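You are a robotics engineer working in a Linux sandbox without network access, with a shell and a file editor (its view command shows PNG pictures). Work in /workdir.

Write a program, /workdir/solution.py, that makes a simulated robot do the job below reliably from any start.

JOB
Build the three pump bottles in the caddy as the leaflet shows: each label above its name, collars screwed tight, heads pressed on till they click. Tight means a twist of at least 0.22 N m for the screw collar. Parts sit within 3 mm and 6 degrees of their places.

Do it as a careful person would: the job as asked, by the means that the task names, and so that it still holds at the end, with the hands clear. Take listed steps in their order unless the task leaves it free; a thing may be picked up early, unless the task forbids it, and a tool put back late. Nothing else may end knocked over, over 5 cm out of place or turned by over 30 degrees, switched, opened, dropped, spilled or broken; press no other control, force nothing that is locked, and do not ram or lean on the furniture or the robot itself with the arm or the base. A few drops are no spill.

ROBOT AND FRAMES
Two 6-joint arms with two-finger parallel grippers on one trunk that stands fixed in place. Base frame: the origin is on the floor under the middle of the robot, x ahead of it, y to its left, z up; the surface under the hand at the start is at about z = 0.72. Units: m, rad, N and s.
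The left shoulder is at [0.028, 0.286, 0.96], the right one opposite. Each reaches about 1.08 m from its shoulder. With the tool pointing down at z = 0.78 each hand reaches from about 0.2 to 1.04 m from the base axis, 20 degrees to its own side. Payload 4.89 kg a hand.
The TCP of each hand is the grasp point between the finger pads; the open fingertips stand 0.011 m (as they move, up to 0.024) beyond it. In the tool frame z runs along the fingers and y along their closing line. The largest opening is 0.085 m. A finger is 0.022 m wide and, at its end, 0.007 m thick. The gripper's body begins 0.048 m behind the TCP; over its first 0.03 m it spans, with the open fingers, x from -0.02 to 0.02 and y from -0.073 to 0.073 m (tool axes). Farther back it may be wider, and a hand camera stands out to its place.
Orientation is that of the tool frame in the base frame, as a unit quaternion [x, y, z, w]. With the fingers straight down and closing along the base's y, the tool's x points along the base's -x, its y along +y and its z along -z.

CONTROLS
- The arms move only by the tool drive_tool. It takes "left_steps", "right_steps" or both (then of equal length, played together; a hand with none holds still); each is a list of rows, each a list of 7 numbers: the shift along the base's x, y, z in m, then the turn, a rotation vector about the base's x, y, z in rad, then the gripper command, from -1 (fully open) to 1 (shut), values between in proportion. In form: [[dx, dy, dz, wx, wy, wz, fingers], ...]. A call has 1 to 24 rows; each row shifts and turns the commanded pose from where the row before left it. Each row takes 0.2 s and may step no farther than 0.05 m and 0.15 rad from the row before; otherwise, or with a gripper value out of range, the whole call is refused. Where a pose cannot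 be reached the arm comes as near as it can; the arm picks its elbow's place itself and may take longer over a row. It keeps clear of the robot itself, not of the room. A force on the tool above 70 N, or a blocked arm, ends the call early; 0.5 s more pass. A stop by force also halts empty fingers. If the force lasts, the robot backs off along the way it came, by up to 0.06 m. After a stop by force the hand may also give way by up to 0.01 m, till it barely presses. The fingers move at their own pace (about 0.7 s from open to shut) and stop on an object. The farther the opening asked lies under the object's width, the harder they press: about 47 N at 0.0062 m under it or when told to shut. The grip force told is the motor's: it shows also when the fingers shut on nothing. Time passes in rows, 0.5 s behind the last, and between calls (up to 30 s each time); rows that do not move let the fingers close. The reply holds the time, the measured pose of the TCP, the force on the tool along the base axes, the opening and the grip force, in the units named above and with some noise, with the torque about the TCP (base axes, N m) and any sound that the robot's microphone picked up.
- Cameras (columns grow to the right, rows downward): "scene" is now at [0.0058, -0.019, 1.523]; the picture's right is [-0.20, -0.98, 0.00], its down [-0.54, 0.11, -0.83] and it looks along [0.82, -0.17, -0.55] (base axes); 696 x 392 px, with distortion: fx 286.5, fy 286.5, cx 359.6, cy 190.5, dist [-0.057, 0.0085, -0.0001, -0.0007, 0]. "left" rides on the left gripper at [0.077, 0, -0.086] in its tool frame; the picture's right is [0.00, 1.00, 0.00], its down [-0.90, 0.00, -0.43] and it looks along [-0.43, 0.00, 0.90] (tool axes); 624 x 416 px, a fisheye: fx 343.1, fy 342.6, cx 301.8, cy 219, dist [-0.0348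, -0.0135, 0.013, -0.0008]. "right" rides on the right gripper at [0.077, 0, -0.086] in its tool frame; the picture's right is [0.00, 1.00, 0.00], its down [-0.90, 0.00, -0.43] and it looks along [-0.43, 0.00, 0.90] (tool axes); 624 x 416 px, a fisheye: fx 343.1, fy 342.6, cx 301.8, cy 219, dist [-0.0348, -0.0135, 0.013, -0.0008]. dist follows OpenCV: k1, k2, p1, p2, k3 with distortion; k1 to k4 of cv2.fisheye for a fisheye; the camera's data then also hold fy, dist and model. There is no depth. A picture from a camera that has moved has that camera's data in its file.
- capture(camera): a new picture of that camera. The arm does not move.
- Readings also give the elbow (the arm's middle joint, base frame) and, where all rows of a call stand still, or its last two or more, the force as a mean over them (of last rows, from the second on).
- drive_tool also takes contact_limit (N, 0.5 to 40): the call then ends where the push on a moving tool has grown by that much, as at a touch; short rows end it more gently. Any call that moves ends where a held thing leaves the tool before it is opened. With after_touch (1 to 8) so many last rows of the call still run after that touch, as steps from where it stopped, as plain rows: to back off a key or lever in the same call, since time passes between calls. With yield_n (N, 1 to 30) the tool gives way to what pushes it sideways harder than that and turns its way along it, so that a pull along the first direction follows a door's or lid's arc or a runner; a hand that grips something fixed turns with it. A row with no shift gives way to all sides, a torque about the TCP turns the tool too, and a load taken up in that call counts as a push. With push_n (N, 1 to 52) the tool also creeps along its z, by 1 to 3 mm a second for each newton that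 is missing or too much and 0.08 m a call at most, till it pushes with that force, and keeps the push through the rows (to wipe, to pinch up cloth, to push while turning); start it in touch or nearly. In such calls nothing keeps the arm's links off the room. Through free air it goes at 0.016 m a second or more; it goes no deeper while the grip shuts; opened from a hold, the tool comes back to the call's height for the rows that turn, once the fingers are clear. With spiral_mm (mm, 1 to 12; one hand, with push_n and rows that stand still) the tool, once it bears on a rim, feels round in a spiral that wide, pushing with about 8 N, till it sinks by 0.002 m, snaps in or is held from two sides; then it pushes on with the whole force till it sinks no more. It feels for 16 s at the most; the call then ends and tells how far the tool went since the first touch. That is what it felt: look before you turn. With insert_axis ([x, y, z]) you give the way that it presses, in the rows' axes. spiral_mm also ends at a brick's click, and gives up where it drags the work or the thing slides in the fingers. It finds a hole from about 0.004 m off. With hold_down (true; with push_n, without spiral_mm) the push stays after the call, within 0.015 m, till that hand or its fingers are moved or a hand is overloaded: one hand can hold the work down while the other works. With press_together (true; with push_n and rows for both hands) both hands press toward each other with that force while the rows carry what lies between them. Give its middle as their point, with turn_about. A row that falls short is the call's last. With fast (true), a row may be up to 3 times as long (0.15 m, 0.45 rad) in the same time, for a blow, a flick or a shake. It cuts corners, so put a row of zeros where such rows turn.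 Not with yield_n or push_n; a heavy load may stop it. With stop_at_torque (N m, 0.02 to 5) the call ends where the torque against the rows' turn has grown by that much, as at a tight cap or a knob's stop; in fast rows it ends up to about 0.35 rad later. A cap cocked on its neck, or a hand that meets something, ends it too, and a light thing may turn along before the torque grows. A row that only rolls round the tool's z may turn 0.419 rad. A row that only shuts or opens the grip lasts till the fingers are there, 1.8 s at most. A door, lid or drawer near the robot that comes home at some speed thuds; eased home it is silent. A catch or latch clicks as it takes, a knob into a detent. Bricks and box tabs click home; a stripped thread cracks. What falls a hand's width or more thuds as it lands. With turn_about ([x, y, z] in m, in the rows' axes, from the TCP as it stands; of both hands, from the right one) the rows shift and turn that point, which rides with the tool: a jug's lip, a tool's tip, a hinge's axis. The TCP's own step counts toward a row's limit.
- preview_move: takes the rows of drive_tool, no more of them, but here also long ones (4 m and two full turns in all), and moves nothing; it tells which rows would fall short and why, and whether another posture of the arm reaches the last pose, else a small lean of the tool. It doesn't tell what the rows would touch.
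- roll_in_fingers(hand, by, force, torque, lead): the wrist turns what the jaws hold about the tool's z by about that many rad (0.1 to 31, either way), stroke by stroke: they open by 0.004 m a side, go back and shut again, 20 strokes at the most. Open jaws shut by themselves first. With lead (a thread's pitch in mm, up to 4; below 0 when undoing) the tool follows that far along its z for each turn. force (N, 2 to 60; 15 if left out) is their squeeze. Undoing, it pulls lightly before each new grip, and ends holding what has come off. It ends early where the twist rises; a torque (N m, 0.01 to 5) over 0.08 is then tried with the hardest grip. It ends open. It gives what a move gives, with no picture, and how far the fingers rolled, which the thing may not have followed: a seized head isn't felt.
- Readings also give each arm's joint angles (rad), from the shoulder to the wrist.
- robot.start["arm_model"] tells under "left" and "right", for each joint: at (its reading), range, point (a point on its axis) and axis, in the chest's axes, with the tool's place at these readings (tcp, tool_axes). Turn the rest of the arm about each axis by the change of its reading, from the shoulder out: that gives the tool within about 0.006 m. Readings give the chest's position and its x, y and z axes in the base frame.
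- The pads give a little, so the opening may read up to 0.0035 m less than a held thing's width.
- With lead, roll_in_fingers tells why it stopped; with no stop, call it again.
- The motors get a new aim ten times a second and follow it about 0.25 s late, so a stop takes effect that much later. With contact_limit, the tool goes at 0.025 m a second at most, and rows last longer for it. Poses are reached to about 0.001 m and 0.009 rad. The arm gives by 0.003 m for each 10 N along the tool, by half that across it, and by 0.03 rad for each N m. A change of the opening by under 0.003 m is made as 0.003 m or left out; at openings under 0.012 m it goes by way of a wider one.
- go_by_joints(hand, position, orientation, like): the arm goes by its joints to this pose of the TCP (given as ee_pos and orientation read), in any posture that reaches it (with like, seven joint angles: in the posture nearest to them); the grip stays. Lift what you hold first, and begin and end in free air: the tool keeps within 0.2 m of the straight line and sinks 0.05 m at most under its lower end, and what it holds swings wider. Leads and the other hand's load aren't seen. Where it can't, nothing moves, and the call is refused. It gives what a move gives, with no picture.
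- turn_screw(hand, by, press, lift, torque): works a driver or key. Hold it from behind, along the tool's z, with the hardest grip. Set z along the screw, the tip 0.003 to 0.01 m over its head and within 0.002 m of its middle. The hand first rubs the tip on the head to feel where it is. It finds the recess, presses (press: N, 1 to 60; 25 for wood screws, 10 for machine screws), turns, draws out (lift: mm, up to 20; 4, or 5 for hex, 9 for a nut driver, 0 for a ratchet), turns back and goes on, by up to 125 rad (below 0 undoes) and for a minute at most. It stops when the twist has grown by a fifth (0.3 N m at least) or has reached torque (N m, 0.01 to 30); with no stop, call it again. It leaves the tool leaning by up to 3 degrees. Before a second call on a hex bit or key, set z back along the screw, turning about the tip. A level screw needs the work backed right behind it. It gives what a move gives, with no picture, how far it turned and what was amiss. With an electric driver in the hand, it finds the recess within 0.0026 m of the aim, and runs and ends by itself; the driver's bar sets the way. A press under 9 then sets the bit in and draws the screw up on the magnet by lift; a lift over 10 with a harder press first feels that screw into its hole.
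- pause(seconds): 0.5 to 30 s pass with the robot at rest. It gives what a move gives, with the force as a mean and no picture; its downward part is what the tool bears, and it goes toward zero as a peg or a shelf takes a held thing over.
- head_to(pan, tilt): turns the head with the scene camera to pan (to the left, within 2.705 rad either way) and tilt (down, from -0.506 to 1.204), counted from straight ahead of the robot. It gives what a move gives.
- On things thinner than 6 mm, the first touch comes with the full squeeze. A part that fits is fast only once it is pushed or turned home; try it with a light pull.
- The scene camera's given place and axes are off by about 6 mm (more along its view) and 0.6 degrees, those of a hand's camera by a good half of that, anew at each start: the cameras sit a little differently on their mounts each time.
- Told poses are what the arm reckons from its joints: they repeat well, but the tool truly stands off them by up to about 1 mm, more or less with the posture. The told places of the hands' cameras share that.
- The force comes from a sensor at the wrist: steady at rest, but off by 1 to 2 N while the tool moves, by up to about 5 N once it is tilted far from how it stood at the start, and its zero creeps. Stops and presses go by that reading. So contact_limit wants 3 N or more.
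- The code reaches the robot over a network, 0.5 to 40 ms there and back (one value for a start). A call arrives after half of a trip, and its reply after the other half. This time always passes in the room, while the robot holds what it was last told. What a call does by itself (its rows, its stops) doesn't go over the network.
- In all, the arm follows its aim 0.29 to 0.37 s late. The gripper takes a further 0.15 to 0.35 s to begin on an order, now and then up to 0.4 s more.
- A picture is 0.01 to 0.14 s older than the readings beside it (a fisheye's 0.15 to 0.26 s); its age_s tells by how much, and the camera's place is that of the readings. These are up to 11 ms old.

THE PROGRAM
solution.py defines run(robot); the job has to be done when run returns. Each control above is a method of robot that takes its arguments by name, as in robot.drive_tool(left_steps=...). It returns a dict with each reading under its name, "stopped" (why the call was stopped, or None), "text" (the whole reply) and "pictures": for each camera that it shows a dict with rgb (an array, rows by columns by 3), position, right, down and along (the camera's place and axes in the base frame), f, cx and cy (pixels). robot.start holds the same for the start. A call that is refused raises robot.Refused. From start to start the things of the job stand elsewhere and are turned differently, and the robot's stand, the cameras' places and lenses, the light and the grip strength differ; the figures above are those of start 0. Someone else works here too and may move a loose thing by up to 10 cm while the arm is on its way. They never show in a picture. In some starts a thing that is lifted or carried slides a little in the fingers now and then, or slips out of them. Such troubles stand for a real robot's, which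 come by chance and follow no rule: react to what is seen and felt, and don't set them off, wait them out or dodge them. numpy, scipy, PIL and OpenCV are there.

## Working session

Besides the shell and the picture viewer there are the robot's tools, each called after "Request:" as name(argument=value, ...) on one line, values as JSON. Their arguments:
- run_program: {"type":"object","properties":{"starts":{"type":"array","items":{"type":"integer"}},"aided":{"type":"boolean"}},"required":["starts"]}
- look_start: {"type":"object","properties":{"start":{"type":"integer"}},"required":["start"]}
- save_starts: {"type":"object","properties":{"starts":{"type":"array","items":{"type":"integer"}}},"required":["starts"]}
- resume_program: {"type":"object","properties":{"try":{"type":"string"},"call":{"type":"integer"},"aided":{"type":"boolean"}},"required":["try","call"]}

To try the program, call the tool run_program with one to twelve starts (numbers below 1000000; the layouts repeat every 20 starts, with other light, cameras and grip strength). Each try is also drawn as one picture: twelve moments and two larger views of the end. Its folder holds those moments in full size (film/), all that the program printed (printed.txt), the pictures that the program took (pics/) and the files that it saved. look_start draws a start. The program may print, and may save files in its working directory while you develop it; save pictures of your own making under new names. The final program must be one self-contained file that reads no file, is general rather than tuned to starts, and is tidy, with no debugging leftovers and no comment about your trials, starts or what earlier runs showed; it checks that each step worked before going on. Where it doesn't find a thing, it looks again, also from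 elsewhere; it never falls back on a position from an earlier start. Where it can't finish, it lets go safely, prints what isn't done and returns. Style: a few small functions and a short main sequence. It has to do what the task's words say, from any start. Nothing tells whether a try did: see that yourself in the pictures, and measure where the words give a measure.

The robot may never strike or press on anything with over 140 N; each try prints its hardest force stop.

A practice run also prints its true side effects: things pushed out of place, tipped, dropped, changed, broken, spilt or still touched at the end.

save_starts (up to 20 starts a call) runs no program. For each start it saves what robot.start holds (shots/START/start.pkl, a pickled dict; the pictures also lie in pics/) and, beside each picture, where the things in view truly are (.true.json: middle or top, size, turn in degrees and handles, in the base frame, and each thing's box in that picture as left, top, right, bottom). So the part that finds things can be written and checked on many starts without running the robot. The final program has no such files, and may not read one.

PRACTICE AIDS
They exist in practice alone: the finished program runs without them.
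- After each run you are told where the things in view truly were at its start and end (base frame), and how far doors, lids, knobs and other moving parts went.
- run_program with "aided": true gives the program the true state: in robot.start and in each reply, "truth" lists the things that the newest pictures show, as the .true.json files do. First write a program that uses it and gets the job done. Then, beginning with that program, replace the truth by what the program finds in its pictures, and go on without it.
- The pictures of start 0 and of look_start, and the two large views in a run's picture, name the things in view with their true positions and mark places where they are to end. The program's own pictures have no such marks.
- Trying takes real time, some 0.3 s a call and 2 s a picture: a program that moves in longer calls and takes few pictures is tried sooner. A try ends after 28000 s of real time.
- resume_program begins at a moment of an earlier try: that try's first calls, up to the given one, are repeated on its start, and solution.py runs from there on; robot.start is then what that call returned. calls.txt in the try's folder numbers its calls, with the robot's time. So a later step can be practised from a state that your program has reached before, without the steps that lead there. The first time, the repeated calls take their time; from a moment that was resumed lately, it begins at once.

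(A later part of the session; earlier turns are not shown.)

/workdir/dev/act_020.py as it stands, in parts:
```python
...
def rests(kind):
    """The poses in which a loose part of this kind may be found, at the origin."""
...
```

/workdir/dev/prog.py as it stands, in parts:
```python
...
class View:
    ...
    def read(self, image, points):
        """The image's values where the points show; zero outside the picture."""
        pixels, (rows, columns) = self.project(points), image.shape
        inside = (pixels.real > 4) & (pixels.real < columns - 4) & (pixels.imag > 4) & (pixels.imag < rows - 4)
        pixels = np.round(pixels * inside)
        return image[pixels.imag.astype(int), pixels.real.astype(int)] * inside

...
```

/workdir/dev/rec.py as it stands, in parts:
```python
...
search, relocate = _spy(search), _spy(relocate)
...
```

Request:
run_program(starts=[112,113,114,115,116,117,118,119,120,121,122,123])

```text
start 112: the program ran to its end; ended at 1711 s after 871 calls; force stops 0; side effects: none; picture: runs/029_start112/film.png
truly, at the start (base frame, m): shower caddy middle [0.74, 0.07, 0.742], turned -90.0 degrees; refill bottle middle [0.801, 0.244, 0.785], turned -104.0 degrees; dip tube pump middle [0.805, -0.114, 0.805], turned -90.0 degrees; refill bottle middle [0.837, 0.384, 0.785], turned -104.0 degrees; dip tube pump middle [0.805, -0.176, 0.805], turned -90.0 degrees; refill bottle middle [0.819, 0.314, 0.785], turned -104.0 degrees; dip tube pump middle [0.805, -0.238, 0.805], turned -90.0 degrees; screw collar middle [0.742, 0.398, 0.738], turned -104.0 degrees; pump head middle [0.708, -0.114, 0.739], turned -90.0 degrees; screw collar middle [0.727, 0.337, 0.738], turned -104.0 degrees; pump head middle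 [0.708, -0.176, 0.739], turned -90.0 degrees; screw collar middle [0.712, 0.277, 0.738], turned -104.0 degrees; pump head middle [0.708, -0.238, 0.739], turned -90.0 degrees; pump board middle [0.76, -0.176, 0.778], turned -90.0 degrees
truly, at the end (base frame, m): shower caddy middle [0.74, 0.07, 0.742], turned -91.0 degrees; refill bottle middle [0.741, 0.144, 0.788], turned -91.0 degrees; dip tube pump middle [0.739, -0.003, 0.813], turned -92.0 degrees; refill bottle middle [0.741, 0.071, 0.788], turned -91.0 degrees; dip tube pump middle [0.741, 0.071, 0.813], turned -97.0 degrees; refill bottle middle [0.74, -0.004, 0.788], turned -91.0 degrees; dip tube pump middle [0.741, 0.144, 0.813], turned -95.0 degrees; screw collar middle [0.741, 0.071, 0.842], turned 55.0 degrees; pump head middle [0.728, 0.071, 0.884], turned -91.0 degrees; screw collar middle [0.74, -0.004, 0.842], turned 56.0 degrees; pump head middle [0.727, -0.003, 0.884], turned -91.0 degrees; screw collar middle [0.741, 0.144, 0.842], turned 56.0 degrees; pump head middle [0.729, 0.144, 0.884], turned -90.0 degrees; bottle board middle [0.775, 0.325, 0.724], turned -104.0 degrees
bring: the pump is not where it was
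teal bottle: built
purple bottle: built
orange bottle: built

start 113: the program ran to its end; ended at 1612 s after 833 calls; force stops 0; side effects: none; picture: runs/029_start113/film.png
truly, at the start (base frame, m): shower caddy middle [0.74, -0.08, 0.742], turned -90.0 degrees; refill bottle middle [0.805, 0.093, 0.785], turned -90.0 degrees; dip tube pump middle [0.805, -0.264, 0.805], turned -90.0 degrees; refill bottle middle [0.805, 0.239, 0.785], turned -90.0 degrees; dip tube pump middle [0.805, -0.326, 0.805], turned -90.0 degrees; refill bottle middle [0.805, 0.166, 0.785], turned -90.0 degrees; dip tube pump middle [0.805, -0.388, 0.805], turned -90.0 degrees; screw collar middle [0.71, 0.228, 0.738], turned -90.0 degrees; pump head middle [0.708, -0.264, 0.739], turned -90.0 degrees; screw collar middle [0.71, 0.166, 0.738], turned -90.0 degrees; pump head middle [0.708, -0.326, 0.739], turned -90.0 degrees; screw collar middle [0.71, 0.104, 0.738], turned -90.0 degrees; pump head middle [0.708, -0.388, 0.739], turned -90.0 degrees; pump board middle [0.76, -0.326, 0.778], turned -90.0 degrees; bottle board middle [0.76, 0.166, 0.724], turned -90.0 degrees
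truly, at the end (base frame, m): shower caddy middle [0.74, -0.08, 0.742], turned -91.0 degrees; refill bottle middle [0.74, -0.006, 0.788], turned -90.0 degrees; dip tube pump middle [0.74, -0.154, 0.813], turned -95.0 degrees; refill bottle middle [0.741, -0.08, 0.788], turned -91.0 degrees; dip tube pump middle [0.74, -0.006, 0.813], turned -100.0 degrees; refill bottle middle [0.74, -0.154, 0.788], turned -91.0 degrees; dip tube pump middle [0.74, -0.08, 0.813], turned -97.0 degrees; screw collar middle [0.74, -0.154, 0.842], turned 70.0 degrees; pump head middle [0.728, -0.08, 0.884], turned -90.0 degrees; screw collar middle [0.74, -0.006, 0.842], turned 72.0 degrees; pump head middle [0.728, -0.153, 0.884], turned -91.0 degrees; screw collar middle [0.741, -0.08, 0.842], turned 70.0 degrees; pump head middle [0.728, -0.006, 0.884], turned -91.0 degrees; pump board middle [0.76, -0.326, 0.778], turned -90.0 degrees
teal bottle: built
purple bottle: built
orange bottle: built

start 114: the program ran to its end; ended at 1738 s after 830 calls; force stops 0; side effects: none; picture: runs/029_start114/film.png
truly, at the start (base frame, m): shower caddy middle [0.734, -0.03, 0.742], turned -92.0 degrees; refill bottle middle [0.805, 0.143, 0.785], turned -90.0 degrees; dip tube pump middle [0.805, -0.214, 0.805], turned -90.0 degrees; refill bottle middle [0.805, 0.289, 0.785], turned -90.0 degrees; dip tube pump middle [0.805, -0.276, 0.805], turned -90.0 degrees; refill bottle middle [0.805, 0.216, 0.785], turned -90.0 degrees; dip tube pump middle [0.805, -0.338, 0.805], turned -90.0 degrees; screw collar middle [0.71, 0.278, 0.738], turned -90.0 degrees; pump head middle [0.708, -0.214, 0.739], turned -90.0 degrees; screw collar middle [0.71, 0.216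, 0.738], turned -90.0 degrees; pump head middle [0.708, -0.276, 0.739], turned -90.0 degrees; screw collar middle [0.71, 0.154, 0.738], turned -90.0 degrees; pump head middle [0.708, -0.338, 0.739], turned -90.0 degrees; pump board middle [0.76, -0.276, 0.778], turned -90.0 degrees; bottle board middle [0.76, 0.216, 0.724], turned -90.0 degrees
truly, at the end (base frame, m): shower caddy middle [0.734, -0.03, 0.742], turned -93.0 degrees; refill bottle middle [0.738, 0.044, 0.788], turned -93.0 degrees; dip tube pump middle [0.735, -0.029, 0.813], turned -99.0 degrees; refill bottle middle [0.735, -0.029, 0.788], turned -93.0 degrees; dip tube pump middle [0.738, 0.044, 0.813], turned -97.0 degrees; refill bottle middle [0.731, -0.104, 0.788], turned -93.0 degrees; dip tube pump middle [0.731, -0.104, 0.813], turned -99.0 degrees; screw collar middle [0.731, -0.104, 0.842], turned 69.0 degrees; pump head middle [0.719, -0.103, 0.884], turned -93.0 degrees; screw collar middle [0.738, 0.044, 0.842], turned 103.0 degrees; pump head middle [0.723, -0.029, 0.884], turned -94.0 degrees; screw collar middle [0.735, -0.029, 0.842], turned 68.0 degrees; pump head middle [0.726, 0.045, 0.885], turned -94.0 degrees; pump board middle [0.76, -0.276, 0.778], turned -90.0 degrees
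teal bottle: built
purple bottle: built
orange bottle: built

start 115: the program ran to its end; ended at 1877 s after 950 calls; force stops 0; side effects: none; picture: runs/029_start115/film.png
truly, at the start (base frame, m): shower caddy middle [0.74, 0.02, 0.742], turned -90.0 degrees; refill bottle middle [0.797, 0.204, 0.785], turned -89.0 degrees; dip tube pump middle [0.805, -0.164, 0.805], turned -90.0 degrees; refill bottle middle [0.795, 0.349, 0.785], turned -89.0 degrees; dip tube pump middle [0.805, -0.226, 0.805], turned -90.0 degrees; refill bottle middle [0.796, 0.276, 0.785], turned -89.0 degrees; dip tube pump middle [0.805, -0.288, 0.805], turned -90.0 degrees; screw collar middle [0.7, 0.337, 0.738], turned -89.0 degrees; pump head middle [0.708, -0.164, 0.739], turned -90.0 degrees; screw collar middle [0.701, 0.275, 0.738], turned -89.0 degrees; pump head middle [0.708, -0.226, 0.739], turned -90.0 degrees; screw collar middle [0.702, 0.213, 0.738], turned -89.0 degrees; pump head middle [0.708, -0.288, 0.739], turned -90.0 degrees; bottle board middle [0.751, 0.276, 0.724], turned -89.0 degrees; pump board middle [0.76, -0.226, 0.778], turned -90.0 degrees
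truly, at the end (base frame, m): shower caddy middle [0.74, 0.019, 0.742], turned -91.0 degrees; refill bottle middle [0.741, 0.094, 0.788], turned -91.0 degrees; dip tube pump middle [0.739, -0.055, 0.813], turned -83.0 degrees; refill bottle middle [0.74, 0.019, 0.788], turned -91.0 degrees; dip tube pump middle [0.742, 0.093, 0.813], turned -102.0 degrees; refill bottle middle [0.739, -0.055, 0.788], turned -90.0 degrees; dip tube pump middle [0.74, 0.019, 0.813], turned -95.0 degrees; screw collar middle [0.739, -0.055, 0.842], turned 110.0 degrees; pump head middle [0.728, 0.019, 0.884], turned -91.0 degrees; screw collar middle [0.741, 0.094, 0.842], turned 71.0 degrees; pump head middle [0.729, 0.093, 0.884], turned -90.0 degrees; screw collar middle [0.74, 0.019, 0.842], turned 71.0 degrees; pump head middle [0.727, -0.055, 0.884], turned -90.0 degrees; bottle board middle [0.751, 0.276, 0.724], turned -89.0 degrees; pump board middle [0.76, -0.226, 0.778], turned -90.0 degrees
bring: stopped in row 4 (right hand): the held thing left the tool; the commanded pose is now the measured one
bring: stopped in row 13 (right hand): the held thing left the tool; the commanded pose is now the measured one
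teal bottle: built
purple bottle: built
orange bottle: built

start 116: the program ran to its end; ended at 1597 s after 810 calls; force stops 0; side effects: none; picture: runs/029_start116/film.png
truly, at the start (base frame, m): shower caddy middle [0.74, -0.03, 0.742], turned -90.0 degrees; refill bottle middle [0.805, 0.143, 0.785], turned -90.0 degrees; dip tube pump middle [0.805, -0.214, 0.805], turned -90.0 degrees; refill bottle middle [0.805, 0.289, 0.785], turned -90.0 degrees; dip tube pump middle [0.805, -0.276, 0.805], turned -90.0 degrees; refill bottle middle [0.805, 0.216, 0.785], turned -90.0 degrees; dip tube pump middle [0.805, -0.338, 0.805], turned -90.0 degrees; screw collar middle [0.71, 0.278, 0.738], turned -90.0 degrees; pump head middle [0.708, -0.214, 0.739], turned -90.0 degrees; screw collar middle [0.71, 0.216, 0.738], turned -90.0 degrees; pump head middle [0.708, -0.276, 0.739], turned -90.0 degrees; screw collar middle [0.685, 0.12, 0.735], turned -117.0 degrees; pump head middle [0.708, -0.338, 0.739], turned -90.0 degrees; pump board middle [0.76, -0.276, 0.778], turned -90.0 degrees; bottle board middle [0.76, 0.216, 0.724], turned -90.0 degrees
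truly, at the end (base frame, m): shower caddy middle [0.74, -0.03, 0.742], turned -91.0 degrees; refill bottle middle [0.74, 0.045, 0.788], turned -91.0 degrees; dip tube pump middle [0.74, -0.103, 0.813], turned -99.0 degrees; refill bottle middle [0.741, -0.029, 0.788], turned -91.0 degrees; dip tube pump middle [0.74, 0.044, 0.813], turned -94.0 degrees; refill bottle middle [0.74, -0.103, 0.788], turned -91.0 degrees; dip tube pump middle [0.741, -0.029, 0.813], turned -94.0 degrees; screw collar middle [0.741, -0.029, 0.842], turned 80.0 degrees; pump head middle [0.729, -0.029, 0.884], turned -90.0 degrees; screw collar middle [0.74, 0.045, 0.842], turned 70.0 degrees; pump head middle [0.728, -0.103, 0.884], turned -91.0 degrees; screw collar middle [0.74, -0.103, 0.842], turned 143.0 degrees; pump head middle [0.728, 0.044, 0.884], turned -90.0 degrees; pump board middle [0.76, -0.276, 0.778], turned -90.0 degrees
teal bottle: built
purple bottle: built
orange bottle: built

start 117: the program ran to its end; ended at 1510 s after 743 calls; force stops 0; side effects: none; picture: runs/029_start117/film.png
truly, at the start (base frame, m): shower caddy middle [0.74, -0.03, 0.742], turned -90.0 degrees; refill bottle middle [0.784, 0.154, 0.785], turned -95.0 degrees; dip tube pump middle [0.805, -0.214, 0.805], turned -90.0 degrees; refill bottle middle [0.797, 0.299, 0.785], turned -95.0 degrees; dip tube pump middle [0.805, -0.276, 0.805], turned -90.0 degrees; refill bottle middle [0.791, 0.226, 0.785], turned -95.0 degrees; dip tube pump middle [0.805, -0.338, 0.805], turned -90.0 degrees; screw collar middle [0.701, 0.296, 0.738], turned -95.0 degrees; pump head middle [0.708, -0.214, 0.739], turned -90.0 degrees; screw collar middle [0.696, 0.234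, 0.738], turned -95.0 degrees; pump head middle [0.708, -0.276, 0.739], turned -90.0 degrees; screw collar middle [0.691, 0.173, 0.738], turned -95.0 degrees; pump head middle [0.708, -0.338, 0.739], turned -90.0 degrees; pump board middle [0.76, -0.276, 0.778], turned -90.0 degrees; bottle board middle [0.746, 0.23, 0.724], turned -95.0 degrees
truly, at the end (base frame, m): shower caddy middle [0.74, -0.03, 0.742], turned -90.0 degrees; refill bottle middle [0.741, 0.045, 0.788], turned -90.0 degrees; dip tube pump middle [0.741, 0.045, 0.813], turned -93.0 degrees; refill bottle middle [0.74, -0.03, 0.788], turned -91.0 degrees; dip tube pump middle [0.74, -0.029, 0.813], turned -91.0 degrees; refill bottle middle [0.739, -0.103, 0.788], turned -90.0 degrees; dip tube pump middle [0.739, -0.103, 0.813], turned -97.0 degrees; screw collar middle [0.739, -0.103, 0.842], turned 67.0 degrees; pump head middle [0.727, -0.103, 0.884], turned -90.0 degrees; screw collar middle [0.741, 0.045, 0.842], turned 74.0 degrees; pump head middle [0.729, 0.045, 0.884], turned -91.0 degrees; screw collar middle [0.74, -0.03, 0.842], turned 66.0 degrees; pump head middle [0.728, -0.029, 0.884], turned -91.0 degrees; pump board middle [0.76, -0.276, 0.778], turned -90.0 degrees; bottle board middle [0.746, 0.23, 0.724], turned -95.0 degrees
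teal bottle: built
purple bottle: built
orange bottle: built

start 118: the program ran to its end; ended at 1677 s after 816 calls; force stops 0; side effects: none; picture: runs/029_start118/film.png
truly, at the start (base frame, m): shower caddy middle [0.74, -0.03, 0.742], turned -90.0 degrees; refill bottle middle [0.802, 0.148, 0.785], turned -89.0 degrees; dip tube pump middle [0.805, -0.214, 0.805], turned -90.0 degrees; refill bottle middle [0.799, 0.293, 0.785], turned -89.0 degrees; dip tube pump middle [0.805, -0.276, 0.805], turned -90.0 degrees; refill bottle middle [0.8, 0.221, 0.785], turned -89.0 degrees; dip tube pump middle [0.805, -0.338, 0.805], turned -90.0 degrees; screw collar middle [0.704, 0.281, 0.738], turned -89.0 degrees; pump head middle [0.708, -0.214, 0.739], turned -90.0 degrees; screw collar middle [0.705, 0.219, 0.738], turned -89.0 degrees; pump head middle [0.708, -0.276, 0.739], turned -90.0 degrees; screw collar middle [0.707, 0.157, 0.738], turned -89.0 degrees; pump head middle [0.708, -0.338, 0.739], turned -90.0 degrees; bottle board middle [0.755, 0.22, 0.724], turned -89.0 degrees; pump board middle [0.76, -0.276, 0.778], turned -90.0 degrees
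truly, at the end (base frame, m): shower caddy middle [0.74, -0.03, 0.742], turned -91.0 degrees; refill bottle middle [0.742, 0.044, 0.788], turned -91.0 degrees; dip tube pump middle [0.741, -0.03, 0.813], turned -98.0 degrees; refill bottle middle [0.741, -0.03, 0.788], turned -91.0 degrees; dip tube pump middle [0.741, 0.044, 0.813], turned -80.0 degrees; refill bottle middle [0.74, -0.104, 0.788], turned -91.0 degrees; dip tube pump middle [0.74, -0.103, 0.813], turned -98.0 degrees; screw collar middle [0.74, -0.104, 0.842], turned 71.0 degrees; pump head middle [0.728, -0.103, 0.884], turned -91.0 degrees; screw collar middle [0.742, 0.044, 0.842], turned 73.0 degrees; pump head middle [0.729, 0.044, 0.884], turned -91.0 degrees; screw collar middle [0.741, -0.03, 0.842], turned 72.0 degrees; pump head middle [0.729, -0.03, 0.884], turned -91.0 degrees; pump board middle [0.76, -0.276, 0.778], turned -90.0 degrees; bottle board middle [0.755, 0.22, 0.724], turned -89.0 degrees
teal bottle: built
purple bottle: built
orange bottle: built

start 119: the program ran to its end; ended at 1586 s after 823 calls; force stops 0; side effects: none; picture: runs/029_start119/film.png
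truly, at the start (base frame, m): shower caddy middle [0.74, 0.02, 0.742], turned -90.0 degrees; refill bottle middle [0.787, 0.197, 0.785], turned -94.0 degrees; dip tube pump middle [0.805, -0.164, 0.805], turned -90.0 degrees; refill bottle middle [0.797, 0.342, 0.785], turned -94.0 degrees; dip tube pump middle [0.805, -0.226, 0.805], turned -90.0 degrees; refill bottle middle [0.792, 0.269, 0.785], turned -94.0 degrees; dip tube pump middle [0.805, -0.288, 0.805], turned -90.0 degrees; screw collar middle [0.702, 0.338, 0.738], turned -94.0 degrees; pump head middle [0.708, -0.164, 0.739], turned -90.0 degrees; screw collar middle [0.697, 0.276, 0.738], turned -94.0 degrees; pump head middle [0.708, -0.226, 0.739], turned -90.0 degrees; screw collar middle [0.69, 0.181, 0.738], turned 96.0 degrees; pump head middle [0.708, -0.288, 0.739], turned -90.0 degrees; bottle board middle [0.747, 0.272, 0.724], turned -94.0 degrees; pump board middle [0.76, -0.226, 0.778], turned -90.0 degrees
truly, at the end (base frame, m): shower caddy middle [0.74, 0.02, 0.742], turned -91.0 degrees; refill bottle middle [0.741, 0.094, 0.788], turned -91.0 degrees; dip tube pump middle [0.741, 0.095, 0.813], turned -97.0 degrees; refill bottle middle [0.741, 0.02, 0.788], turned -91.0 degrees; dip tube pump middle [0.74, 0.021, 0.813], turned -94.0 degrees; refill bottle middle [0.739, -0.054, 0.788], turned -91.0 degrees; dip tube pump middle [0.739, -0.054, 0.813], turned -93.0 degrees; screw collar middle [0.739, -0.054, 0.842], turned 60.0 degrees; pump head middle [0.728, 0.021, 0.884], turned -90.0 degrees; screw collar middle [0.741, 0.02, 0.842], turned 67.0 degrees; pump head middle [0.729, 0.095, 0.884], turned -91.0 degrees; screw collar middle [0.741, 0.094, 0.842], turned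 -103.0 degrees; pump head middle [0.726, -0.053, 0.884], turned -92.0 degrees; bottle board middle [0.747, 0.272, 0.724], turned -94.0 degrees; pump board middle [0.76, -0.226, 0.778], turned -90.0 degrees
bring: the left hand has not closed on its part
teal bottle: built
purple bottle: built
orange bottle: built

start 120: the program ran to its end; ended at 1935 s after 927 calls; force stops 0; side effects: none; picture: runs/029_start120/film.png
truly, at the start (base frame, m): shower caddy middle [0.74, -0.03, 0.742], turned -90.0 degrees; refill bottle middle [0.805, 0.143, 0.785], turned -90.0 degrees; dip tube pump middle [0.805, -0.214, 0.805], turned -90.0 degrees; refill bottle middle [0.805, 0.289, 0.785], turned -90.0 degrees; dip tube pump middle [0.805, -0.276, 0.805], turned -90.0 degrees; refill bottle middle [0.805, 0.216, 0.785], turned -90.0 degrees; dip tube pump middle [0.805, -0.338, 0.805], turned -90.0 degrees; screw collar middle [0.71, 0.278, 0.738], turned -90.0 degrees; pump head middle [0.708, -0.214, 0.739], turned -90.0 degrees; screw collar middle [0.71, 0.216, 0.738], turned -90.0 degrees; pump head middle [0.708, -0.276, 0.739], turned -90.0 degrees; screw collar middle [0.706, 0.124, 0.738], turned -14.0 degrees; pump head middle [0.708, -0.338, 0.739], turned -90.0 degrees; bottle board middle [0.76, 0.216, 0.724], turned -90.0 degrees; pump board middle [0.76, -0.276, 0.778], turned -90.0 degrees
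truly, at the end (base frame, m): shower caddy middle [0.74, -0.03, 0.742], turned -91.0 degrees; refill bottle middle [0.742, 0.045, 0.788], turned -91.0 degrees; dip tube pump middle [0.74, -0.104, 0.813], turned -97.0 degrees; refill bottle middle [0.741, -0.03, 0.788], turned -91.0 degrees; dip tube pump middle [0.741, -0.03, 0.813], turned -97.0 degrees; refill bottle middle [0.74, -0.104, 0.788], turned -91.0 degrees; dip tube pump middle [0.742, 0.045, 0.813], turned -100.0 degrees; screw collar middle [0.741, -0.03, 0.842], turned 68.0 degrees; pump head middle [0.728, -0.104, 0.884], turned -91.0 degrees; screw collar middle [0.74, -0.104, 0.842], turned 66.0 degrees; pump head middle [0.73, 0.045, 0.884], turned -90.0 degrees; screw collar middle [0.742, 0.045, 0.842], turned 178.0 degrees; pump head middle [0.728, -0.029, 0.884], turned -91.0 degrees; pump board middle [0.76, -0.276, 0.778], turned -90.0 degrees
bring: the left hand has not closed on its part
teal bottle: built
purple bottle: built
orange bottle: built

start 121: the program ran to its end; ended at 1562 s after 802 calls; force stops 0; side effects: none; picture: runs/029_start121/film.png
truly, at the start (base frame, m): shower caddy middle [0.74, 0.02, 0.742], turned -90.0 degrees; refill bottle middle [0.797, 0.184, 0.785], turned -93.0 degrees; dip tube pump middle [0.805, -0.164, 0.805], turned -90.0 degrees; refill bottle middle [0.805, 0.329, 0.785], turned -93.0 degrees; dip tube pump middle [0.805, -0.226, 0.805], turned -90.0 degrees; refill bottle middle [0.801, 0.257, 0.785], turned -93.0 degrees; dip tube pump middle [0.805, -0.288, 0.805], turned -90.0 degrees; screw collar middle [0.71, 0.324, 0.738], turned -93.0 degrees; pump head middle [0.708, -0.164, 0.739], turned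 -90.0 degrees; screw collar middle [0.706, 0.262, 0.738], turned -93.0 degrees; pump head middle [0.708, -0.226, 0.739], turned -90.0 degrees; screw collar middle [0.703, 0.2, 0.738], turned -93.0 degrees; pump head middle [0.708, -0.288, 0.739], turned -90.0 degrees; pump board middle [0.76, -0.226, 0.778], turned -90.0 degrees; bottle board middle [0.756, 0.259, 0.724], turned -93.0 degrees
truly, at the end (base frame, m): shower caddy middle [0.74, 0.02, 0.742], turned -91.0 degrees; refill bottle middle [0.741, 0.094, 0.788], turned -90.0 degrees; dip tube pump middle [0.742, 0.094, 0.813], turned -76.0 degrees; refill bottle middle [0.741, 0.021, 0.788], turned -91.0 degrees; dip tube pump middle [0.74, -0.054, 0.813], turned -85.0 degrees; refill bottle middle [0.739, -0.054, 0.788], turned -90.0 degrees; dip tube pump middle [0.742, 0.021, 0.813], turned -80.0 degrees; screw collar middle [0.739, -0.054, 0.842], turned 89.0 degrees; pump head middle [0.73, 0.095, 0.885], turned -92.0 degrees; screw collar middle [0.741, 0.094, 0.842], turned 110.0 degrees; pump head middle [0.729, 0.021, 0.884], turned -92.0 degrees; screw collar middle [0.741, 0.021, 0.842], turned 87.0 degrees; pump head middle [0.728, -0.054, 0.884], turned -90.0 degrees; bottle board middle [0.756, 0.259, 0.724], turned -93.0 degrees; pump board middle [0.76, -0.226, 0.778], turned -90.0 degrees
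bring: the left hand has not closed on its part
teal bottle: built
purple bottle: built
orange bottle: built

start 122: the program ran to its end; ended at 1477 s after 748 calls; force stops 0; side effects: none; picture: runs/029_start122/film.png
truly, at the start (base frame, m): shower caddy middle [0.689, -0.129, 0.742], turned -89.0 degrees; refill bottle middle [0.741, 0.043, 0.785], turned -93.0 degrees; dip tube pump middle [0.755, -0.314, 0.805], turned -90.0 degrees; refill bottle middle [0.749, 0.187, 0.785], turned -93.0 degrees; dip tube pump middle [0.755, -0.376, 0.805], turned -90.0 degrees; refill bottle middle [0.745, 0.115, 0.785], turned -93.0 degrees; dip tube pump middle [0.755, -0.438, 0.805], turned -90.0 degrees; screw collar middle [0.654, 0.182, 0.738], turned -93.0 degrees; pump head middle [0.658, -0.314, 0.739], turned -90.0 degrees; screw collar middle [0.65, 0.121, 0.738], turned -93.0 degrees; pump head middle [0.658, -0.376, 0.739], turned -90.0 degrees; screw collar middle [0.646, 0.059, 0.738], turned -93.0 degrees; pump head middle [0.658, -0.438, 0.739], turned -90.0 degrees; bottle board middle [0.7, 0.118, 0.724], turned -93.0 degrees; pump board middle [0.71, -0.376, 0.778], turned -90.0 degrees
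truly, at the end (base frame, m): shower caddy middle [0.69, -0.129, 0.742], turned -90.0 degrees; refill bottle middle [0.69, -0.054, 0.788], turned -90.0 degrees; dip tube pump middle [0.69, -0.128, 0.813], turned -93.0 degrees; refill bottle middle [0.69, -0.129, 0.788], turned -89.0 degrees; dip tube pump middle [0.69, -0.203, 0.813], turned -82.0 degrees; refill bottle middle [0.69, -0.203, 0.788], turned -90.0 degrees; dip tube pump middle [0.689, -0.054, 0.813], turned -95.0 degrees; screw collar middle [0.69, -0.203, 0.842], turned 68.0 degrees; pump head middle [0.678, -0.128, 0.884], turned -91.0 degrees; screw collar middle [0.69, -0.054, 0.842], turned 67.0 degrees; pump head middle [0.677, -0.054, 0.884], turned -89.0 degrees; screw collar middle [0.69, -0.129, 0.842], turned 71.0 degrees; pump head middle [0.678, -0.203, 0.884], turned -90.0 degrees; pump board middle [0.71, -0.376, 0.778], turned -90.0 degrees
teal bottle: built
purple bottle: built
orange bottle: built

start 123: the program ran to its end; ended at 1640 s after 834 calls; force stops 0; side effects: none; picture: runs/029_start123/film.png
truly, at the start (base frame, m): shower caddy middle [0.69, -0.13, 0.742], turned -90.0 degrees; refill bottle middle [0.749, 0.049, 0.785], turned -101.0 degrees; dip tube pump middle [0.755, -0.314, 0.805], turned -90.0 degrees; refill bottle middle [0.777, 0.191, 0.785], turned -101.0 degrees; dip tube pump middle [0.755, -0.376, 0.805], turned -90.0 degrees; refill bottle middle [0.763, 0.12, 0.785], turned -101.0 degrees; dip tube pump middle [0.755, -0.438, 0.805], turned -90.0 degrees; screw collar middle [0.682, 0.199, 0.738], turned -101.0 degrees; pump head middle [0.658, -0.314, 0.739], turned -90.0 degrees; screw collar middle [0.67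, 0.138, 0.738], turned -101.0 degrees; pump head middle [0.658, -0.376, 0.739], turned -90.0 degrees; screw collar middle [0.658, 0.078, 0.738], turned -101.0 degrees; pump head middle [0.658, -0.438, 0.739], turned -90.0 degrees; pump board middle [0.71, -0.376, 0.778], turned -90.0 degrees; bottle board middle [0.719, 0.129, 0.724], turned -101.0 degrees
truly, at the end (base frame, m): shower caddy middle [0.69, -0.13, 0.742], turned -90.0 degrees; refill bottle middle [0.691, -0.055, 0.788], turned -90.0 degrees; dip tube pump middle [0.69, -0.204, 0.813], turned -94.0 degrees; refill bottle middle [0.69, -0.129, 0.788], turned -91.0 degrees; dip tube pump middle [0.69, -0.129, 0.813], turned -93.0 degrees; refill bottle middle [0.69, -0.203, 0.788], turned -90.0 degrees; dip tube pump middle [0.692, -0.055, 0.813], turned -87.0 degrees; screw collar middle [0.69, -0.203, 0.842], turned 60.0 degrees; pump head middle [0.677, -0.203, 0.884], turned -91.0 degrees; screw collar middle [0.69, -0.129, 0.842], turned 57.0 degrees; pump head middle [0.679, -0.055, 0.885], turned -90.0 degrees; screw collar middle [0.691, -0.055, 0.842], turned 95.0 degrees; pump head middle [0.678, -0.129, 0.884], turned -90.0 degrees; pump board middle [0.71, -0.376, 0.778], turned -90.0 degrees
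bring: stopped in row 2 (right hand): the held thing left the tool; the commanded pose is now the measured one
teal bottle: built
purple bottle: built
orange bottle: built
```

```bash
cd /workdir
cat > dev/st.py <<'EOF'
import re, sys, glob
for d in sorted(glob.glob('/workdir/runs/%s_*' % sys.argv[1])):
    L = open(d + '/ev.txt').read().split('\n')
    for i, l in enumerate(L):
        if ' tighten ' in l and 'rolled' in l:
            side = 4 if ' tighten l ' in l else 5; j = i + 1; n = 0; peak = 0; rests = []
            while 'release' not in L[j] and 'TROUBLE' not in L[j]:
                if 'REST' in L[j]: rests.append(float(L[j].split()[side]))
                elif 'turn/drive' in L[j]: n += 1; last = float(L[j].split(']')[2].split()[0]); peak = max(peak, last); lastl = L[j]
                j += 1
            k = j
            while 'inspect collar' not in L[k]: k += 1
            put = [x for x in L[:i] if 'put/feel' in x][-1]; z = lambda x: float(x.split('[')[1].split(']')[0].split(',')[2]) * 1e3
            print(d[-3:], l.split()[3], 'rolled', re.search(r'rolled: ([\d.]+)', l).group(1), re.search(r'strokes: (\d+)', l).group(1), 'steps', n, 'zero %.2f peak %.2f rested %.2f after %.2f' % (rests[0], peak, rests[-1], last), 'seen', L[k].split('[')[1].split(']')[0].split()[-1], 'F', lastl.split('[')[2].split(']')[0], 'CRACK' if any('heard' in x for x in L[i:j]) else '')
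    print('     snaps', sum("heard: snap" in l for l in L), [re.search(r"heard: [^']*", l).group() for l in L if 'heard' in l and 'snap' not in l])
EOF
python dev/st.py 029
```

```text
112 l rolled 15.743 8 steps 28 zero 0.00 peak 0.68 rested 0.35 after -0.01 seen 832.8 F -0.4, -0.6, 0.3 
112 l rolled 15.533 6 steps 60 zero -0.01 peak 0.59 rested 0.34 after -0.01 seen 832.5 F -0.9, 0.3, 1.2 
112 l rolled 15.568 8 steps 25 zero -0.02 peak 0.65 rested 0.33 after -0.01 seen 832.9 F -0.8, 0.0, 0.6 
     snaps 3 []
113 l rolled 15.533 6 steps 43 zero 0.01 peak 0.68 rested 0.36 after 0.00 seen 833.4 F 0.9, 0.9, 1.4 
113 l rolled 15.708 6 steps 43 zero -0.01 peak 0.70 rested 0.35 after -0.03 seen 833.6 F 0.3, 0.8, 0.7 
113 r rolled 15.464 8 steps 21 zero -0.02 peak 0.65 rested 0.33 after -0.03 seen 834.1 F 1.0, -0.6, -0.4 
     snaps 3 []
114 l rolled 15.568 8 steps 23 zero 0.02 peak 0.67 rested 0.38 after 0.02 seen 833. F -0.3, 1.2, -0.2 
114 l rolled 15.673 8 steps 43 zero 0.02 peak 0.60 rested 0.37 after 0.00 seen 833.2 F 0.1, 1.2, -1.3 
114 l rolled 15.743 8 steps 23 zero 0.00 peak 0.63 rested 0.35 after 0.01 seen 833.1 F 1.2, 0.6, -1.1 
     snaps 3 []
115 l rolled 15.673 8 steps 43 zero -0.03 peak 0.53 rested 0.33 after -0.03 seen 833.7 F -0.3, 1.3, 0.2 
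115 l rolled 15.673 8 steps 44 zero -0.02 peak 0.67 rested 0.34 after -0.04 seen 833.3 F 0.9, 0.9, 1.2 
115 l rolled 15.743 8 steps 29 zero -0.04 peak 0.63 rested 0.33 after -0.03 seen 833.3 F 0.8, 0.4, 0.7 
     snaps 3 ['heard: thud', 'heard: thud']
116 l rolled 15.656 8 steps 23 zero -0.01 peak 0.65 rested 0.34 after -0.01 seen 833.6 F 0.0, 0.2, -0.8 
116 l rolled 15.656 8 steps 33 zero -0.01 peak 0.70 rested 0.36 after -0.02 seen 833.8 F -0.4, 0.2, -1.1 
116 l rolled 15.725 8 steps 30 zero -0.01 peak 0.68 rested 0.35 after -0.01 seen 833.8 F -0.5, 0.2, -1.7 
     snaps 3 []
117 l rolled 15.551 8 steps 21 zero 0.00 peak 0.71 rested 0.36 after 0.00 seen 833.7 F -0.5, 0.8, -0.5 
117 l rolled 15.725 8 steps 15 zero 0.00 peak 0.58 rested 0.36 after 0.02 seen 833.4 F -0.4, 0.7, 0.0 
117 l rolled 15.708 6 steps 27 zero 0.03 peak 0.68 rested 0.38 after 0.02 seen 833.2 F -0.4, 0.7, -0.2 
     snaps 3 []
118 l rolled 15.533 6 steps 41 zero 0.00 peak 0.65 rested 0.35 after 0.02 seen 833.3 F 0.5, 1.3, -0.2 
118 l rolled 15.83 8 steps 25 zero -0.01 peak 0.61 rested 0.34 after 0.01 seen 833. F 0.1, 0.3, 0.1 
118 l rolled 15.743 8 steps 26 zero 0.00 peak 0.62 rested 0.35 after -0.01 seen 833.3 F 0.0, 0.2, -0.8 
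     snaps 3 []
119 l rolled 15.673 8 steps 36 zero -0.02 peak 0.62 rested 0.33 after -0.02 seen 833.2 F -0.3, -0.6, -0.1 
119 l rolled 15.568 8 steps 17 zero -0.02 peak 0.68 rested 0.33 after -0.03 seen 833. F 0.0, -1.3, 0.1 
119 l rolled 15.743 8 steps 21 zero -0.05 peak 0.57 rested 0.31 after -0.02 seen 833.2 F -1.2, -0.7, 0.3 
     snaps 3 []
120 l rolled 15.533 6 steps 55 zero -0.02 peak 0.57 rested 0.33 after 0.00 seen 832.7 F -0.2, 0.2, -0.3 
120 l rolled 15.813 8 steps 29 zero 0.02 peak 0.66 rested 0.38 after 0.01 seen 832.5 F 0.2, 1.2, -0.3 
120 l rolled 15.708 6 steps 27 zero -0.01 peak 0.61 rested 0.34 after 0.01 seen 832.5 F 0.3, 0.1, -0.1 
     snaps 3 []
121 l rolled 15.673 8 steps 24 zero 0.00 peak 0.63 rested 0.35 after 0.02 seen 833.6 F -0.5, 1.1, 1.0 
121 l rolled 15.568 8 steps 20 zero 0.01 peak 0.70 rested 0.36 after 0.02 seen 832.9 F 0.2, 0.4, 0.2 
121 l rolled 15.743 8 steps 16 zero 0.00 peak 0.73 rested 0.35 after 0.00 seen 833.2 F 0.5, 0.1, 0.5 
     snaps 3 []
122 l rolled 15.743 8 steps 23 zero 0.00 peak 0.67 rested 0.35 after 0.00 seen 833.2 F -0.3, 0.2, -0.1 
122 l rolled 15.743 8 steps 15 zero -0.01 peak 0.70 rested 0.34 after 0.01 seen 833.1 F 0.0, 0.2, -0.5 
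122 l rolled 14.957 7 steps 18 zero 0.01 peak 0.72 rested 0.37 after -0.02 seen 833.3 F -0.8, 0.0, 1.6 
     snaps 3 []
123 l rolled 15.743 8 steps 22 zero 0.00 peak 0.71 rested 0.36 after 0.00 seen 833.8 F 0.6, -0.2, -1.4 
123 l rolled 15.743 8 steps 26 zero 0.02 peak 0.70 rested 0.38 after 0.00 seen 833.7 F -0.6, 0.7, -1.5 
123 l rolled 14.923 7 steps 23 zero 0.01 peak 0.70 rested 0.36 after -0.02 seen 833.4 F 0.6, -0.2, -1.6 
     snaps 3 ['heard: thud']
```

```bash
cd /workdir; grep -n "STEP\| tighten l" runs/029_start114/ev.txt | sed -n 8,11p | cut -c1-140
cat > solution.py <<'EOF'
def run(robot):
    T = robot.capture(camera='left')['truth']
    print([(t['name'], t['centre'], t['yaw'], t.get('tilt')) for t in T if 'centre' in t and abs(t['centre'][1] - 0.044) < 0.02])
EOF
```

```text
309:STEP 265 bring [0, 'collar']
366:STEP 312 tighten [0]
372:318 550.2 tighten l 0 [0.736, 0.044, 0.8595] 0.0515 [-0.4, 1.2, -0.4] 0.0 ['fingers rolled: 15.568', 'strokes: 8', 'stopped: the twist a
442:STEP 386 bring [1, 'collar']
```

Request:
resume_program(try="029_start114", call=312, aided=true)

```text
start 114: the program ran to its end; ended at 468 s after 1 calls; force stops 0; side effects: none; picture: runs/030_start114/film.png
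truly, at the start (base frame, m): shower caddy middle [0.734, -0.03, 0.742], turned -92.0 degrees; refill bottle middle [0.805, 0.143, 0.785], turned -90.0 degrees; dip tube pump middle [0.805, -0.214, 0.805], turned -90.0 degrees; refill bottle middle [0.805, 0.289, 0.785], turned -90.0 degrees; dip tube pump middle [0.805, -0.276, 0.805], turned -90.0 degrees; refill bottle middle [0.805, 0.216, 0.785], turned -90.0 degrees; dip tube pump middle [0.805, -0.338, 0.805], turned -90.0 degrees; screw collar middle [0.71, 0.278, 0.738], turned -90.0 degrees; pump head middle [0.708, -0.214, 0.739], turned -90.0 degrees; screw collar middle [0.71, 0.216, 0.738], turned -90.0 degrees; pump head middle [0.708, -0.276, 0.739], turned -90.0 degrees; screw collar middle [0.71, 0.154, 0.738], turned -90.0 degrees; pump head middle [0.708, -0.338, 0.739], turned -90.0 degrees; pump board middle [0.76, -0.276, 0.778], turned -90.0 degrees; bottle board middle [0.76, 0.216, 0.724], turned -90.0 degrees
truly, at the end (base frame, m): shower caddy middle [0.734, -0.03, 0.742], turned -92.0 degrees; refill bottle middle [0.736, 0.043, 0.788], turned -92.0 degrees; dip tube pump middle [0.733, -0.031, 0.813], turned -92.0 degrees; refill bottle middle [0.734, -0.031, 0.788], turned -91.0 degrees; dip tube pump middle [0.736, 0.044, 0.813], turned -92.0 degrees; refill bottle middle [0.731, -0.104, 0.788], turned -92.0 degrees; dip tube pump middle [0.731, -0.104, 0.813], turned -93.0 degrees; screw collar middle [0.71, 0.278, 0.738], turned -90.0 degrees; pump head middle [0.708, -0.214, 0.739], turned -90.0 degrees; screw collar middle [0.736, 0.043, 0.849], turned -93.0 degrees; pump head middle [0.708, -0.276, 0.739], turned -90.0 degrees; screw collar middle [0.71, 0.154, 0.738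], turned -90.0 degrees; pump head middle [0.708, -0.338, 0.739], turned -90.0 degrees; bottle board middle [0.76, 0.216, 0.724], turned -90.0 degrees; shower set leaflet middle [1.049, 0.001, 0.853], turned -90.0 degrees; pump board middle [0.76, -0.276, 0.778], turned -90.0 degrees
[('refill bottle', [0.736, 0.043, 0.788], -92.0, 0), ('dip tube pump', [0.736, 0.044, 0.813], -92.0, 0), ('screw collar', [0.736, 0.043, 0.849], -93.0, 0)]
```

```bash
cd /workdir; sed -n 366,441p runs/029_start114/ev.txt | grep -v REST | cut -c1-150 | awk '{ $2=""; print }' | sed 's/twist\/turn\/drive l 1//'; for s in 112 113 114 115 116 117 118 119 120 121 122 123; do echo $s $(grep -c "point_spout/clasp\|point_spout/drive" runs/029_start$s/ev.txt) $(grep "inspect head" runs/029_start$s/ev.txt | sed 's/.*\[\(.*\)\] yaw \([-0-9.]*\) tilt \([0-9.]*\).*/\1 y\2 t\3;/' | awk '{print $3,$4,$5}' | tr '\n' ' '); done
```

```text
STEP  tighten [0]
314  travel/move/drive l 4 [0.7353, 0.0447, 0.9348] 0.0451 [-0.6, 1.0, -0.8] 0.02
316  61 tighten/stand_over
fit  track locate caddy [733.5 -29.5 719.8] yaw -2.1 tilt 0.0 q 0.62 0.3s
fit  track locate teal bottle [736.2 44.3 731.9] yaw -1.3 tilt 0.1 q 0.65 0.1s
317  approach/feel/drive l 14 [0.7354, 0.045, 0.8664] 0.0451 [0.0, 1.0, -0.2] 0.01
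318  tighten l 0 [0.736, 0.044, 0.8595] 0.0515 [-0.4, 1.2, -0.4] 0.0 ['fingers rolled: 15.568', 'strokes: 8', 'stopped: the twist at the wrist ro
319  tighten/move/drive l 2 [0.7362, 0.0441, 0.8591] 0.0456 [-0.2, 1.5, -1.0] 0.02
321  clasp/set_fingers/drive l 1 [0.736, 0.0441, 0.8594] 0.0347 [-0.1, 1.4, -0.4] 0.02
322   [0.736, 0.0442, 0.8593] 0.0347 [-0.4, 1.4, -0.5] 0.01
323   [0.7359, 0.0442, 0.8593] 0.0347 [-0.7, 1.5, -0.5] 0.02
324   [0.7359, 0.0442, 0.8593] 0.0347 [-0.5, 1.5, -0.7] 0.01
325   [0.736, 0.0441, 0.8593] 0.0347 [-0.1, 1.1, -0.7] 0.04
326   [0.7361, 0.044, 0.8593] 0.0347 [-0.3, 0.9, -0.5] 0.21
327   [0.7361, 0.044, 0.8593] 0.0347 [-0.5, 0.8, -0.5] 0.43
329   [0.7361, 0.044, 0.8593] 0.0347 [-0.3, 0.8, -0.3] 0.45
331   [0.7361, 0.0439, 0.8593] 0.0347 [-0.1, 1.0, -0.4] 0.52
333   [0.7362, 0.0439, 0.8593] 0.0347 [-0.3, 1.0, -0.5] 0.55
336   [0.7362, 0.0439, 0.8593] 0.0347 [-0.4, 1.1, -0.4] 0.46
338   [0.7362, 0.0439, 0.8593] 0.0347 [-0.4, 1.0, -0.4] 0.62
341   [0.7362, 0.0439, 0.8593] 0.0347 [-0.5, 0.9, -0.5] 0.65
344   [0.7362, 0.0439, 0.8593] 0.0347 [-0.2, 0.7, -0.7] 0.67
347   [0.7362, 0.0439, 0.8593] 0.0347 [-0.2, 1.0, -0.6] 0.67
350   [0.7362, 0.0439, 0.8593] 0.0347 [-0.2, 0.9, -0.3] 0.49
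353   [0.7363, 0.0439, 0.8593] 0.0347 [-0.3, 1.2, -0.7] 0.67
356   [0.7363, 0.0439, 0.8593] 0.0347 [-0.4, 0.7, -0.5] 0.64
360   [0.7363, 0.0439, 0.8592] 0.0347 [0.1, 1.1, -0.3] 0.66
364   [0.7363, 0.0439, 0.8592] 0.0347 [-0.3, 0.8, -0.3] 0.65
368   [0.7364, 0.0439, 0.8592] 0.0347 [-0.3, 0.7, -0.5] 0.64
372   [0.7364, 0.0439, 0.8592] 0.0347 [-0.2, 0.8, -0.3] 0.63
376   [0.7364, 0.0439, 0.8592] 0.0347 [-0.1, 0.9, -0.2] 0.64
380  twist/turn/drive l 2 [0.7364, 0.0439, 0.8592] 0.0347 [-0.3, 1.2, -0.2] 0.02
381  release/set_fingers/drive l 1 [0.7364, 0.0439, 0.8592] 0.0456 [-0.4, 1.1, -0.4] 0.02
383  look_at/rise/drive l 3 [0.7359, 0.0441, 0.9339] 0.0456 [-0.6, 1.0, -0.5] 0.0
384  travel/move/drive l 6 [0.7096, 0.0442, 0.9432] 0.0851 [0.2, 0.8, 0.4] -0.02
386  62 tighten/inspect/look_at/look_at
fit  track locate caddy [733.2 -29.1 719.8] yaw -2.4 tilt 0.0 q 0.60 0.3s
fit  track locate teal bottle [736.4 44.7 731.9] yaw -2.4 tilt 0.0 q 0.69 0.1s
fit  track inspect collar [736.4 44.7 833. ] yaw -2.3 tilt 0.4 q 0.69 0.0s
112 0 879.8 y-0.2 t0.5; 875.3 y0.2 t0.4; 875.1 y-1.1 t0.4; 874.9 y-1.1 t0.4; 875.1 y-1.0 t0.2; 874.9 y-1.0 t0.3;
113 0 879.8 y-1.6 t0.3; 875.9 y-1.7 t0.1; 879.7 y-0.2 t0.3; 875.6 y-0.2 t0.1; 876.2 y-1.4 t0.1; 876.1 y-1.3 t0.2;
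114 0 876.7 y-3.1 t0.1; 876.5 y-3.9 t0.5; 876.5 y-3.8 t0.2; 876.2 y-3.6 t0.2; 876.3 y-2.6 t0.3; 876. y-2.8 t0.3;
115 0 876. y0.4 t0.2; 875.6 y-0.0 t0.1; 872.9 y-6.2 t0.1; 879.6 y-1.2 t0.4; 875.4 y-1.4 t0.2; 873.9 y18.0 t0.3; 879.3 y-0.2 t0.3; 875.3 y0.0 t0.3;
116 0 877.8 y0.2 t0.4; 875.9 y0.1 t0.3; 876. y0.0 t0.3; 875.8 y0.1 t0.4; 876.1 y-3.0 t0.4; 875.9 y-0.9 t0.4;
117 0 875.7 y-1.4 t0.2; 875.3 y-0.7 t0.2; 879.5 y-1.2 t0.3; 874.8 y-0.9 t0.2; 875.7 y-0.8 t0.1; 875.5 y-0.4 t0.1;
118 0 875.6 y-0.9 t0.3; 875.3 y-1.1 t0.4; 879.4 y-0.8 t0.1; 876. y-0.5 t0.1; 875.8 y-0.8 t0.1; 875.5 y-0.6 t0.1;
119 0 875.4 y-0.8 t0.2; 875.2 y-1.3 t0.3; 875.5 y-0.7 t0.1; 875.4 y-0.7 t0.3; 875.3 y-1.9 t0.2; 875.1 y-2.3 t0.3;
120 2 876.2 y0.1 t0.1; 875.9 y-0.3 t0.2; 876.1 y-1.2 t0.1; 875.7 y-1.0 t0.2; 876. y-0.7 t0.2; 875.8 y-5.2 t0.2; 875.9 y4.5 t0.2; 875.8 y-0.3 t0.3;
121 0 876. y-1.0 t0.1; 875.9 y-2.1 t0.1; 876.1 y-1.5 t0.2; 876. y-1.5 t0.1; 879.9 y-0.2 t0.2; 876. y0.4 t0.4;
122 0 874.7 y0.3 t0.1; 874.5 y0.7 t0.2; 875. y-1.1 t0.0; 874.9 y-0.9 t0.1; 879.2 y-0.1 t0.2; 875. y-1.1 t0.2;
123 0 882.8 y21.9 t0.2; 875.6 y-0.2 t0.2; 875.9 y-2.3 t0.2; 880.1 y-0.3 t0.3; 875.7 y-0.3 t0.3; 876.7 y-1.2 t0.2; 875.2 y-0.8 t0.3;
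```

Request:
resume_program(try="029_start114", call=386, aided=true)

```text
start 114: the program ran to its end; ended at 715 s after 1 calls; force stops 0; side effects: none; picture: runs/031_start114/film.png
truly, at the start (base frame, m): shower caddy middle [0.734, -0.03, 0.742], turned -92.0 degrees; refill bottle middle [0.805, 0.143, 0.785], turned -90.0 degrees; dip tube pump middle [0.805, -0.214, 0.805], turned -90.0 degrees; refill bottle middle [0.805, 0.289, 0.785], turned -90.0 degrees; dip tube pump middle [0.805, -0.276, 0.805], turned -90.0 degrees; refill bottle middle [0.805, 0.216, 0.785], turned -90.0 degrees; dip tube pump middle [0.805, -0.338, 0.805], turned -90.0 degrees; screw collar middle [0.71, 0.278, 0.738], turned -90.0 degrees; pump head middle [0.708, -0.214, 0.739], turned -90.0 degrees; screw collar middle [0.71, 0.216, 0.738], turned -90.0 degrees; pump head middle [0.708, -0.276, 0.739], turned -90.0 degrees; screw collar middle [0.71, 0.154, 0.738], turned -90.0 degrees; pump head middle [0.708, -0.338, 0.739], turned -90.0 degrees; pump board middle [0.76, -0.276, 0.778], turned -90.0 degrees; bottle board middle [0.76, 0.216, 0.724], turned -90.0 degrees
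truly, at the end (base frame, m): shower caddy middle [0.734, -0.03, 0.742], turned -92.0 degrees; refill bottle middle [0.737, 0.044, 0.788], turned -92.0 degrees; dip tube pump middle [0.733, -0.031, 0.813], turned -93.0 degrees; refill bottle middle [0.734, -0.031, 0.788], turned -92.0 degrees; dip tube pump middle [0.736, 0.044, 0.813], turned -97.0 degrees; refill bottle middle [0.73, -0.104, 0.788], turned -92.0 degrees; dip tube pump middle [0.73, -0.104, 0.813], turned -93.0 degrees; screw collar middle [0.71, 0.278, 0.738], turned -90.0 degrees; pump head middle [0.708, -0.214, 0.739], turned -90.0 degrees; screw collar middle [0.737, 0.044, 0.842], turned 68.0 degrees; pump head middle [0.708, -0.276, 0.739], turned -90.0 degrees; screw collar middle [0.71, 0.154, 0.738], turned -90.0 degrees; pump head middle [0.708, -0.338, 0.739], turned -90.0 degrees; bottle board middle [0.76, 0.216, 0.724], turned -90.0 degrees; shower set leaflet middle [1.049, 0.001, 0.853], turned -90.0 degrees; pump board middle [0.76, -0.276, 0.778], turned -90.0 degrees
[('refill bottle', [0.737, 0.044, 0.788], -92.0, 0), ('dip tube pump', [0.736, 0.044, 0.813], -97.0, 0), ('screw collar', [0.737, 0.044, 0.842], 68.0, 0)]
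```

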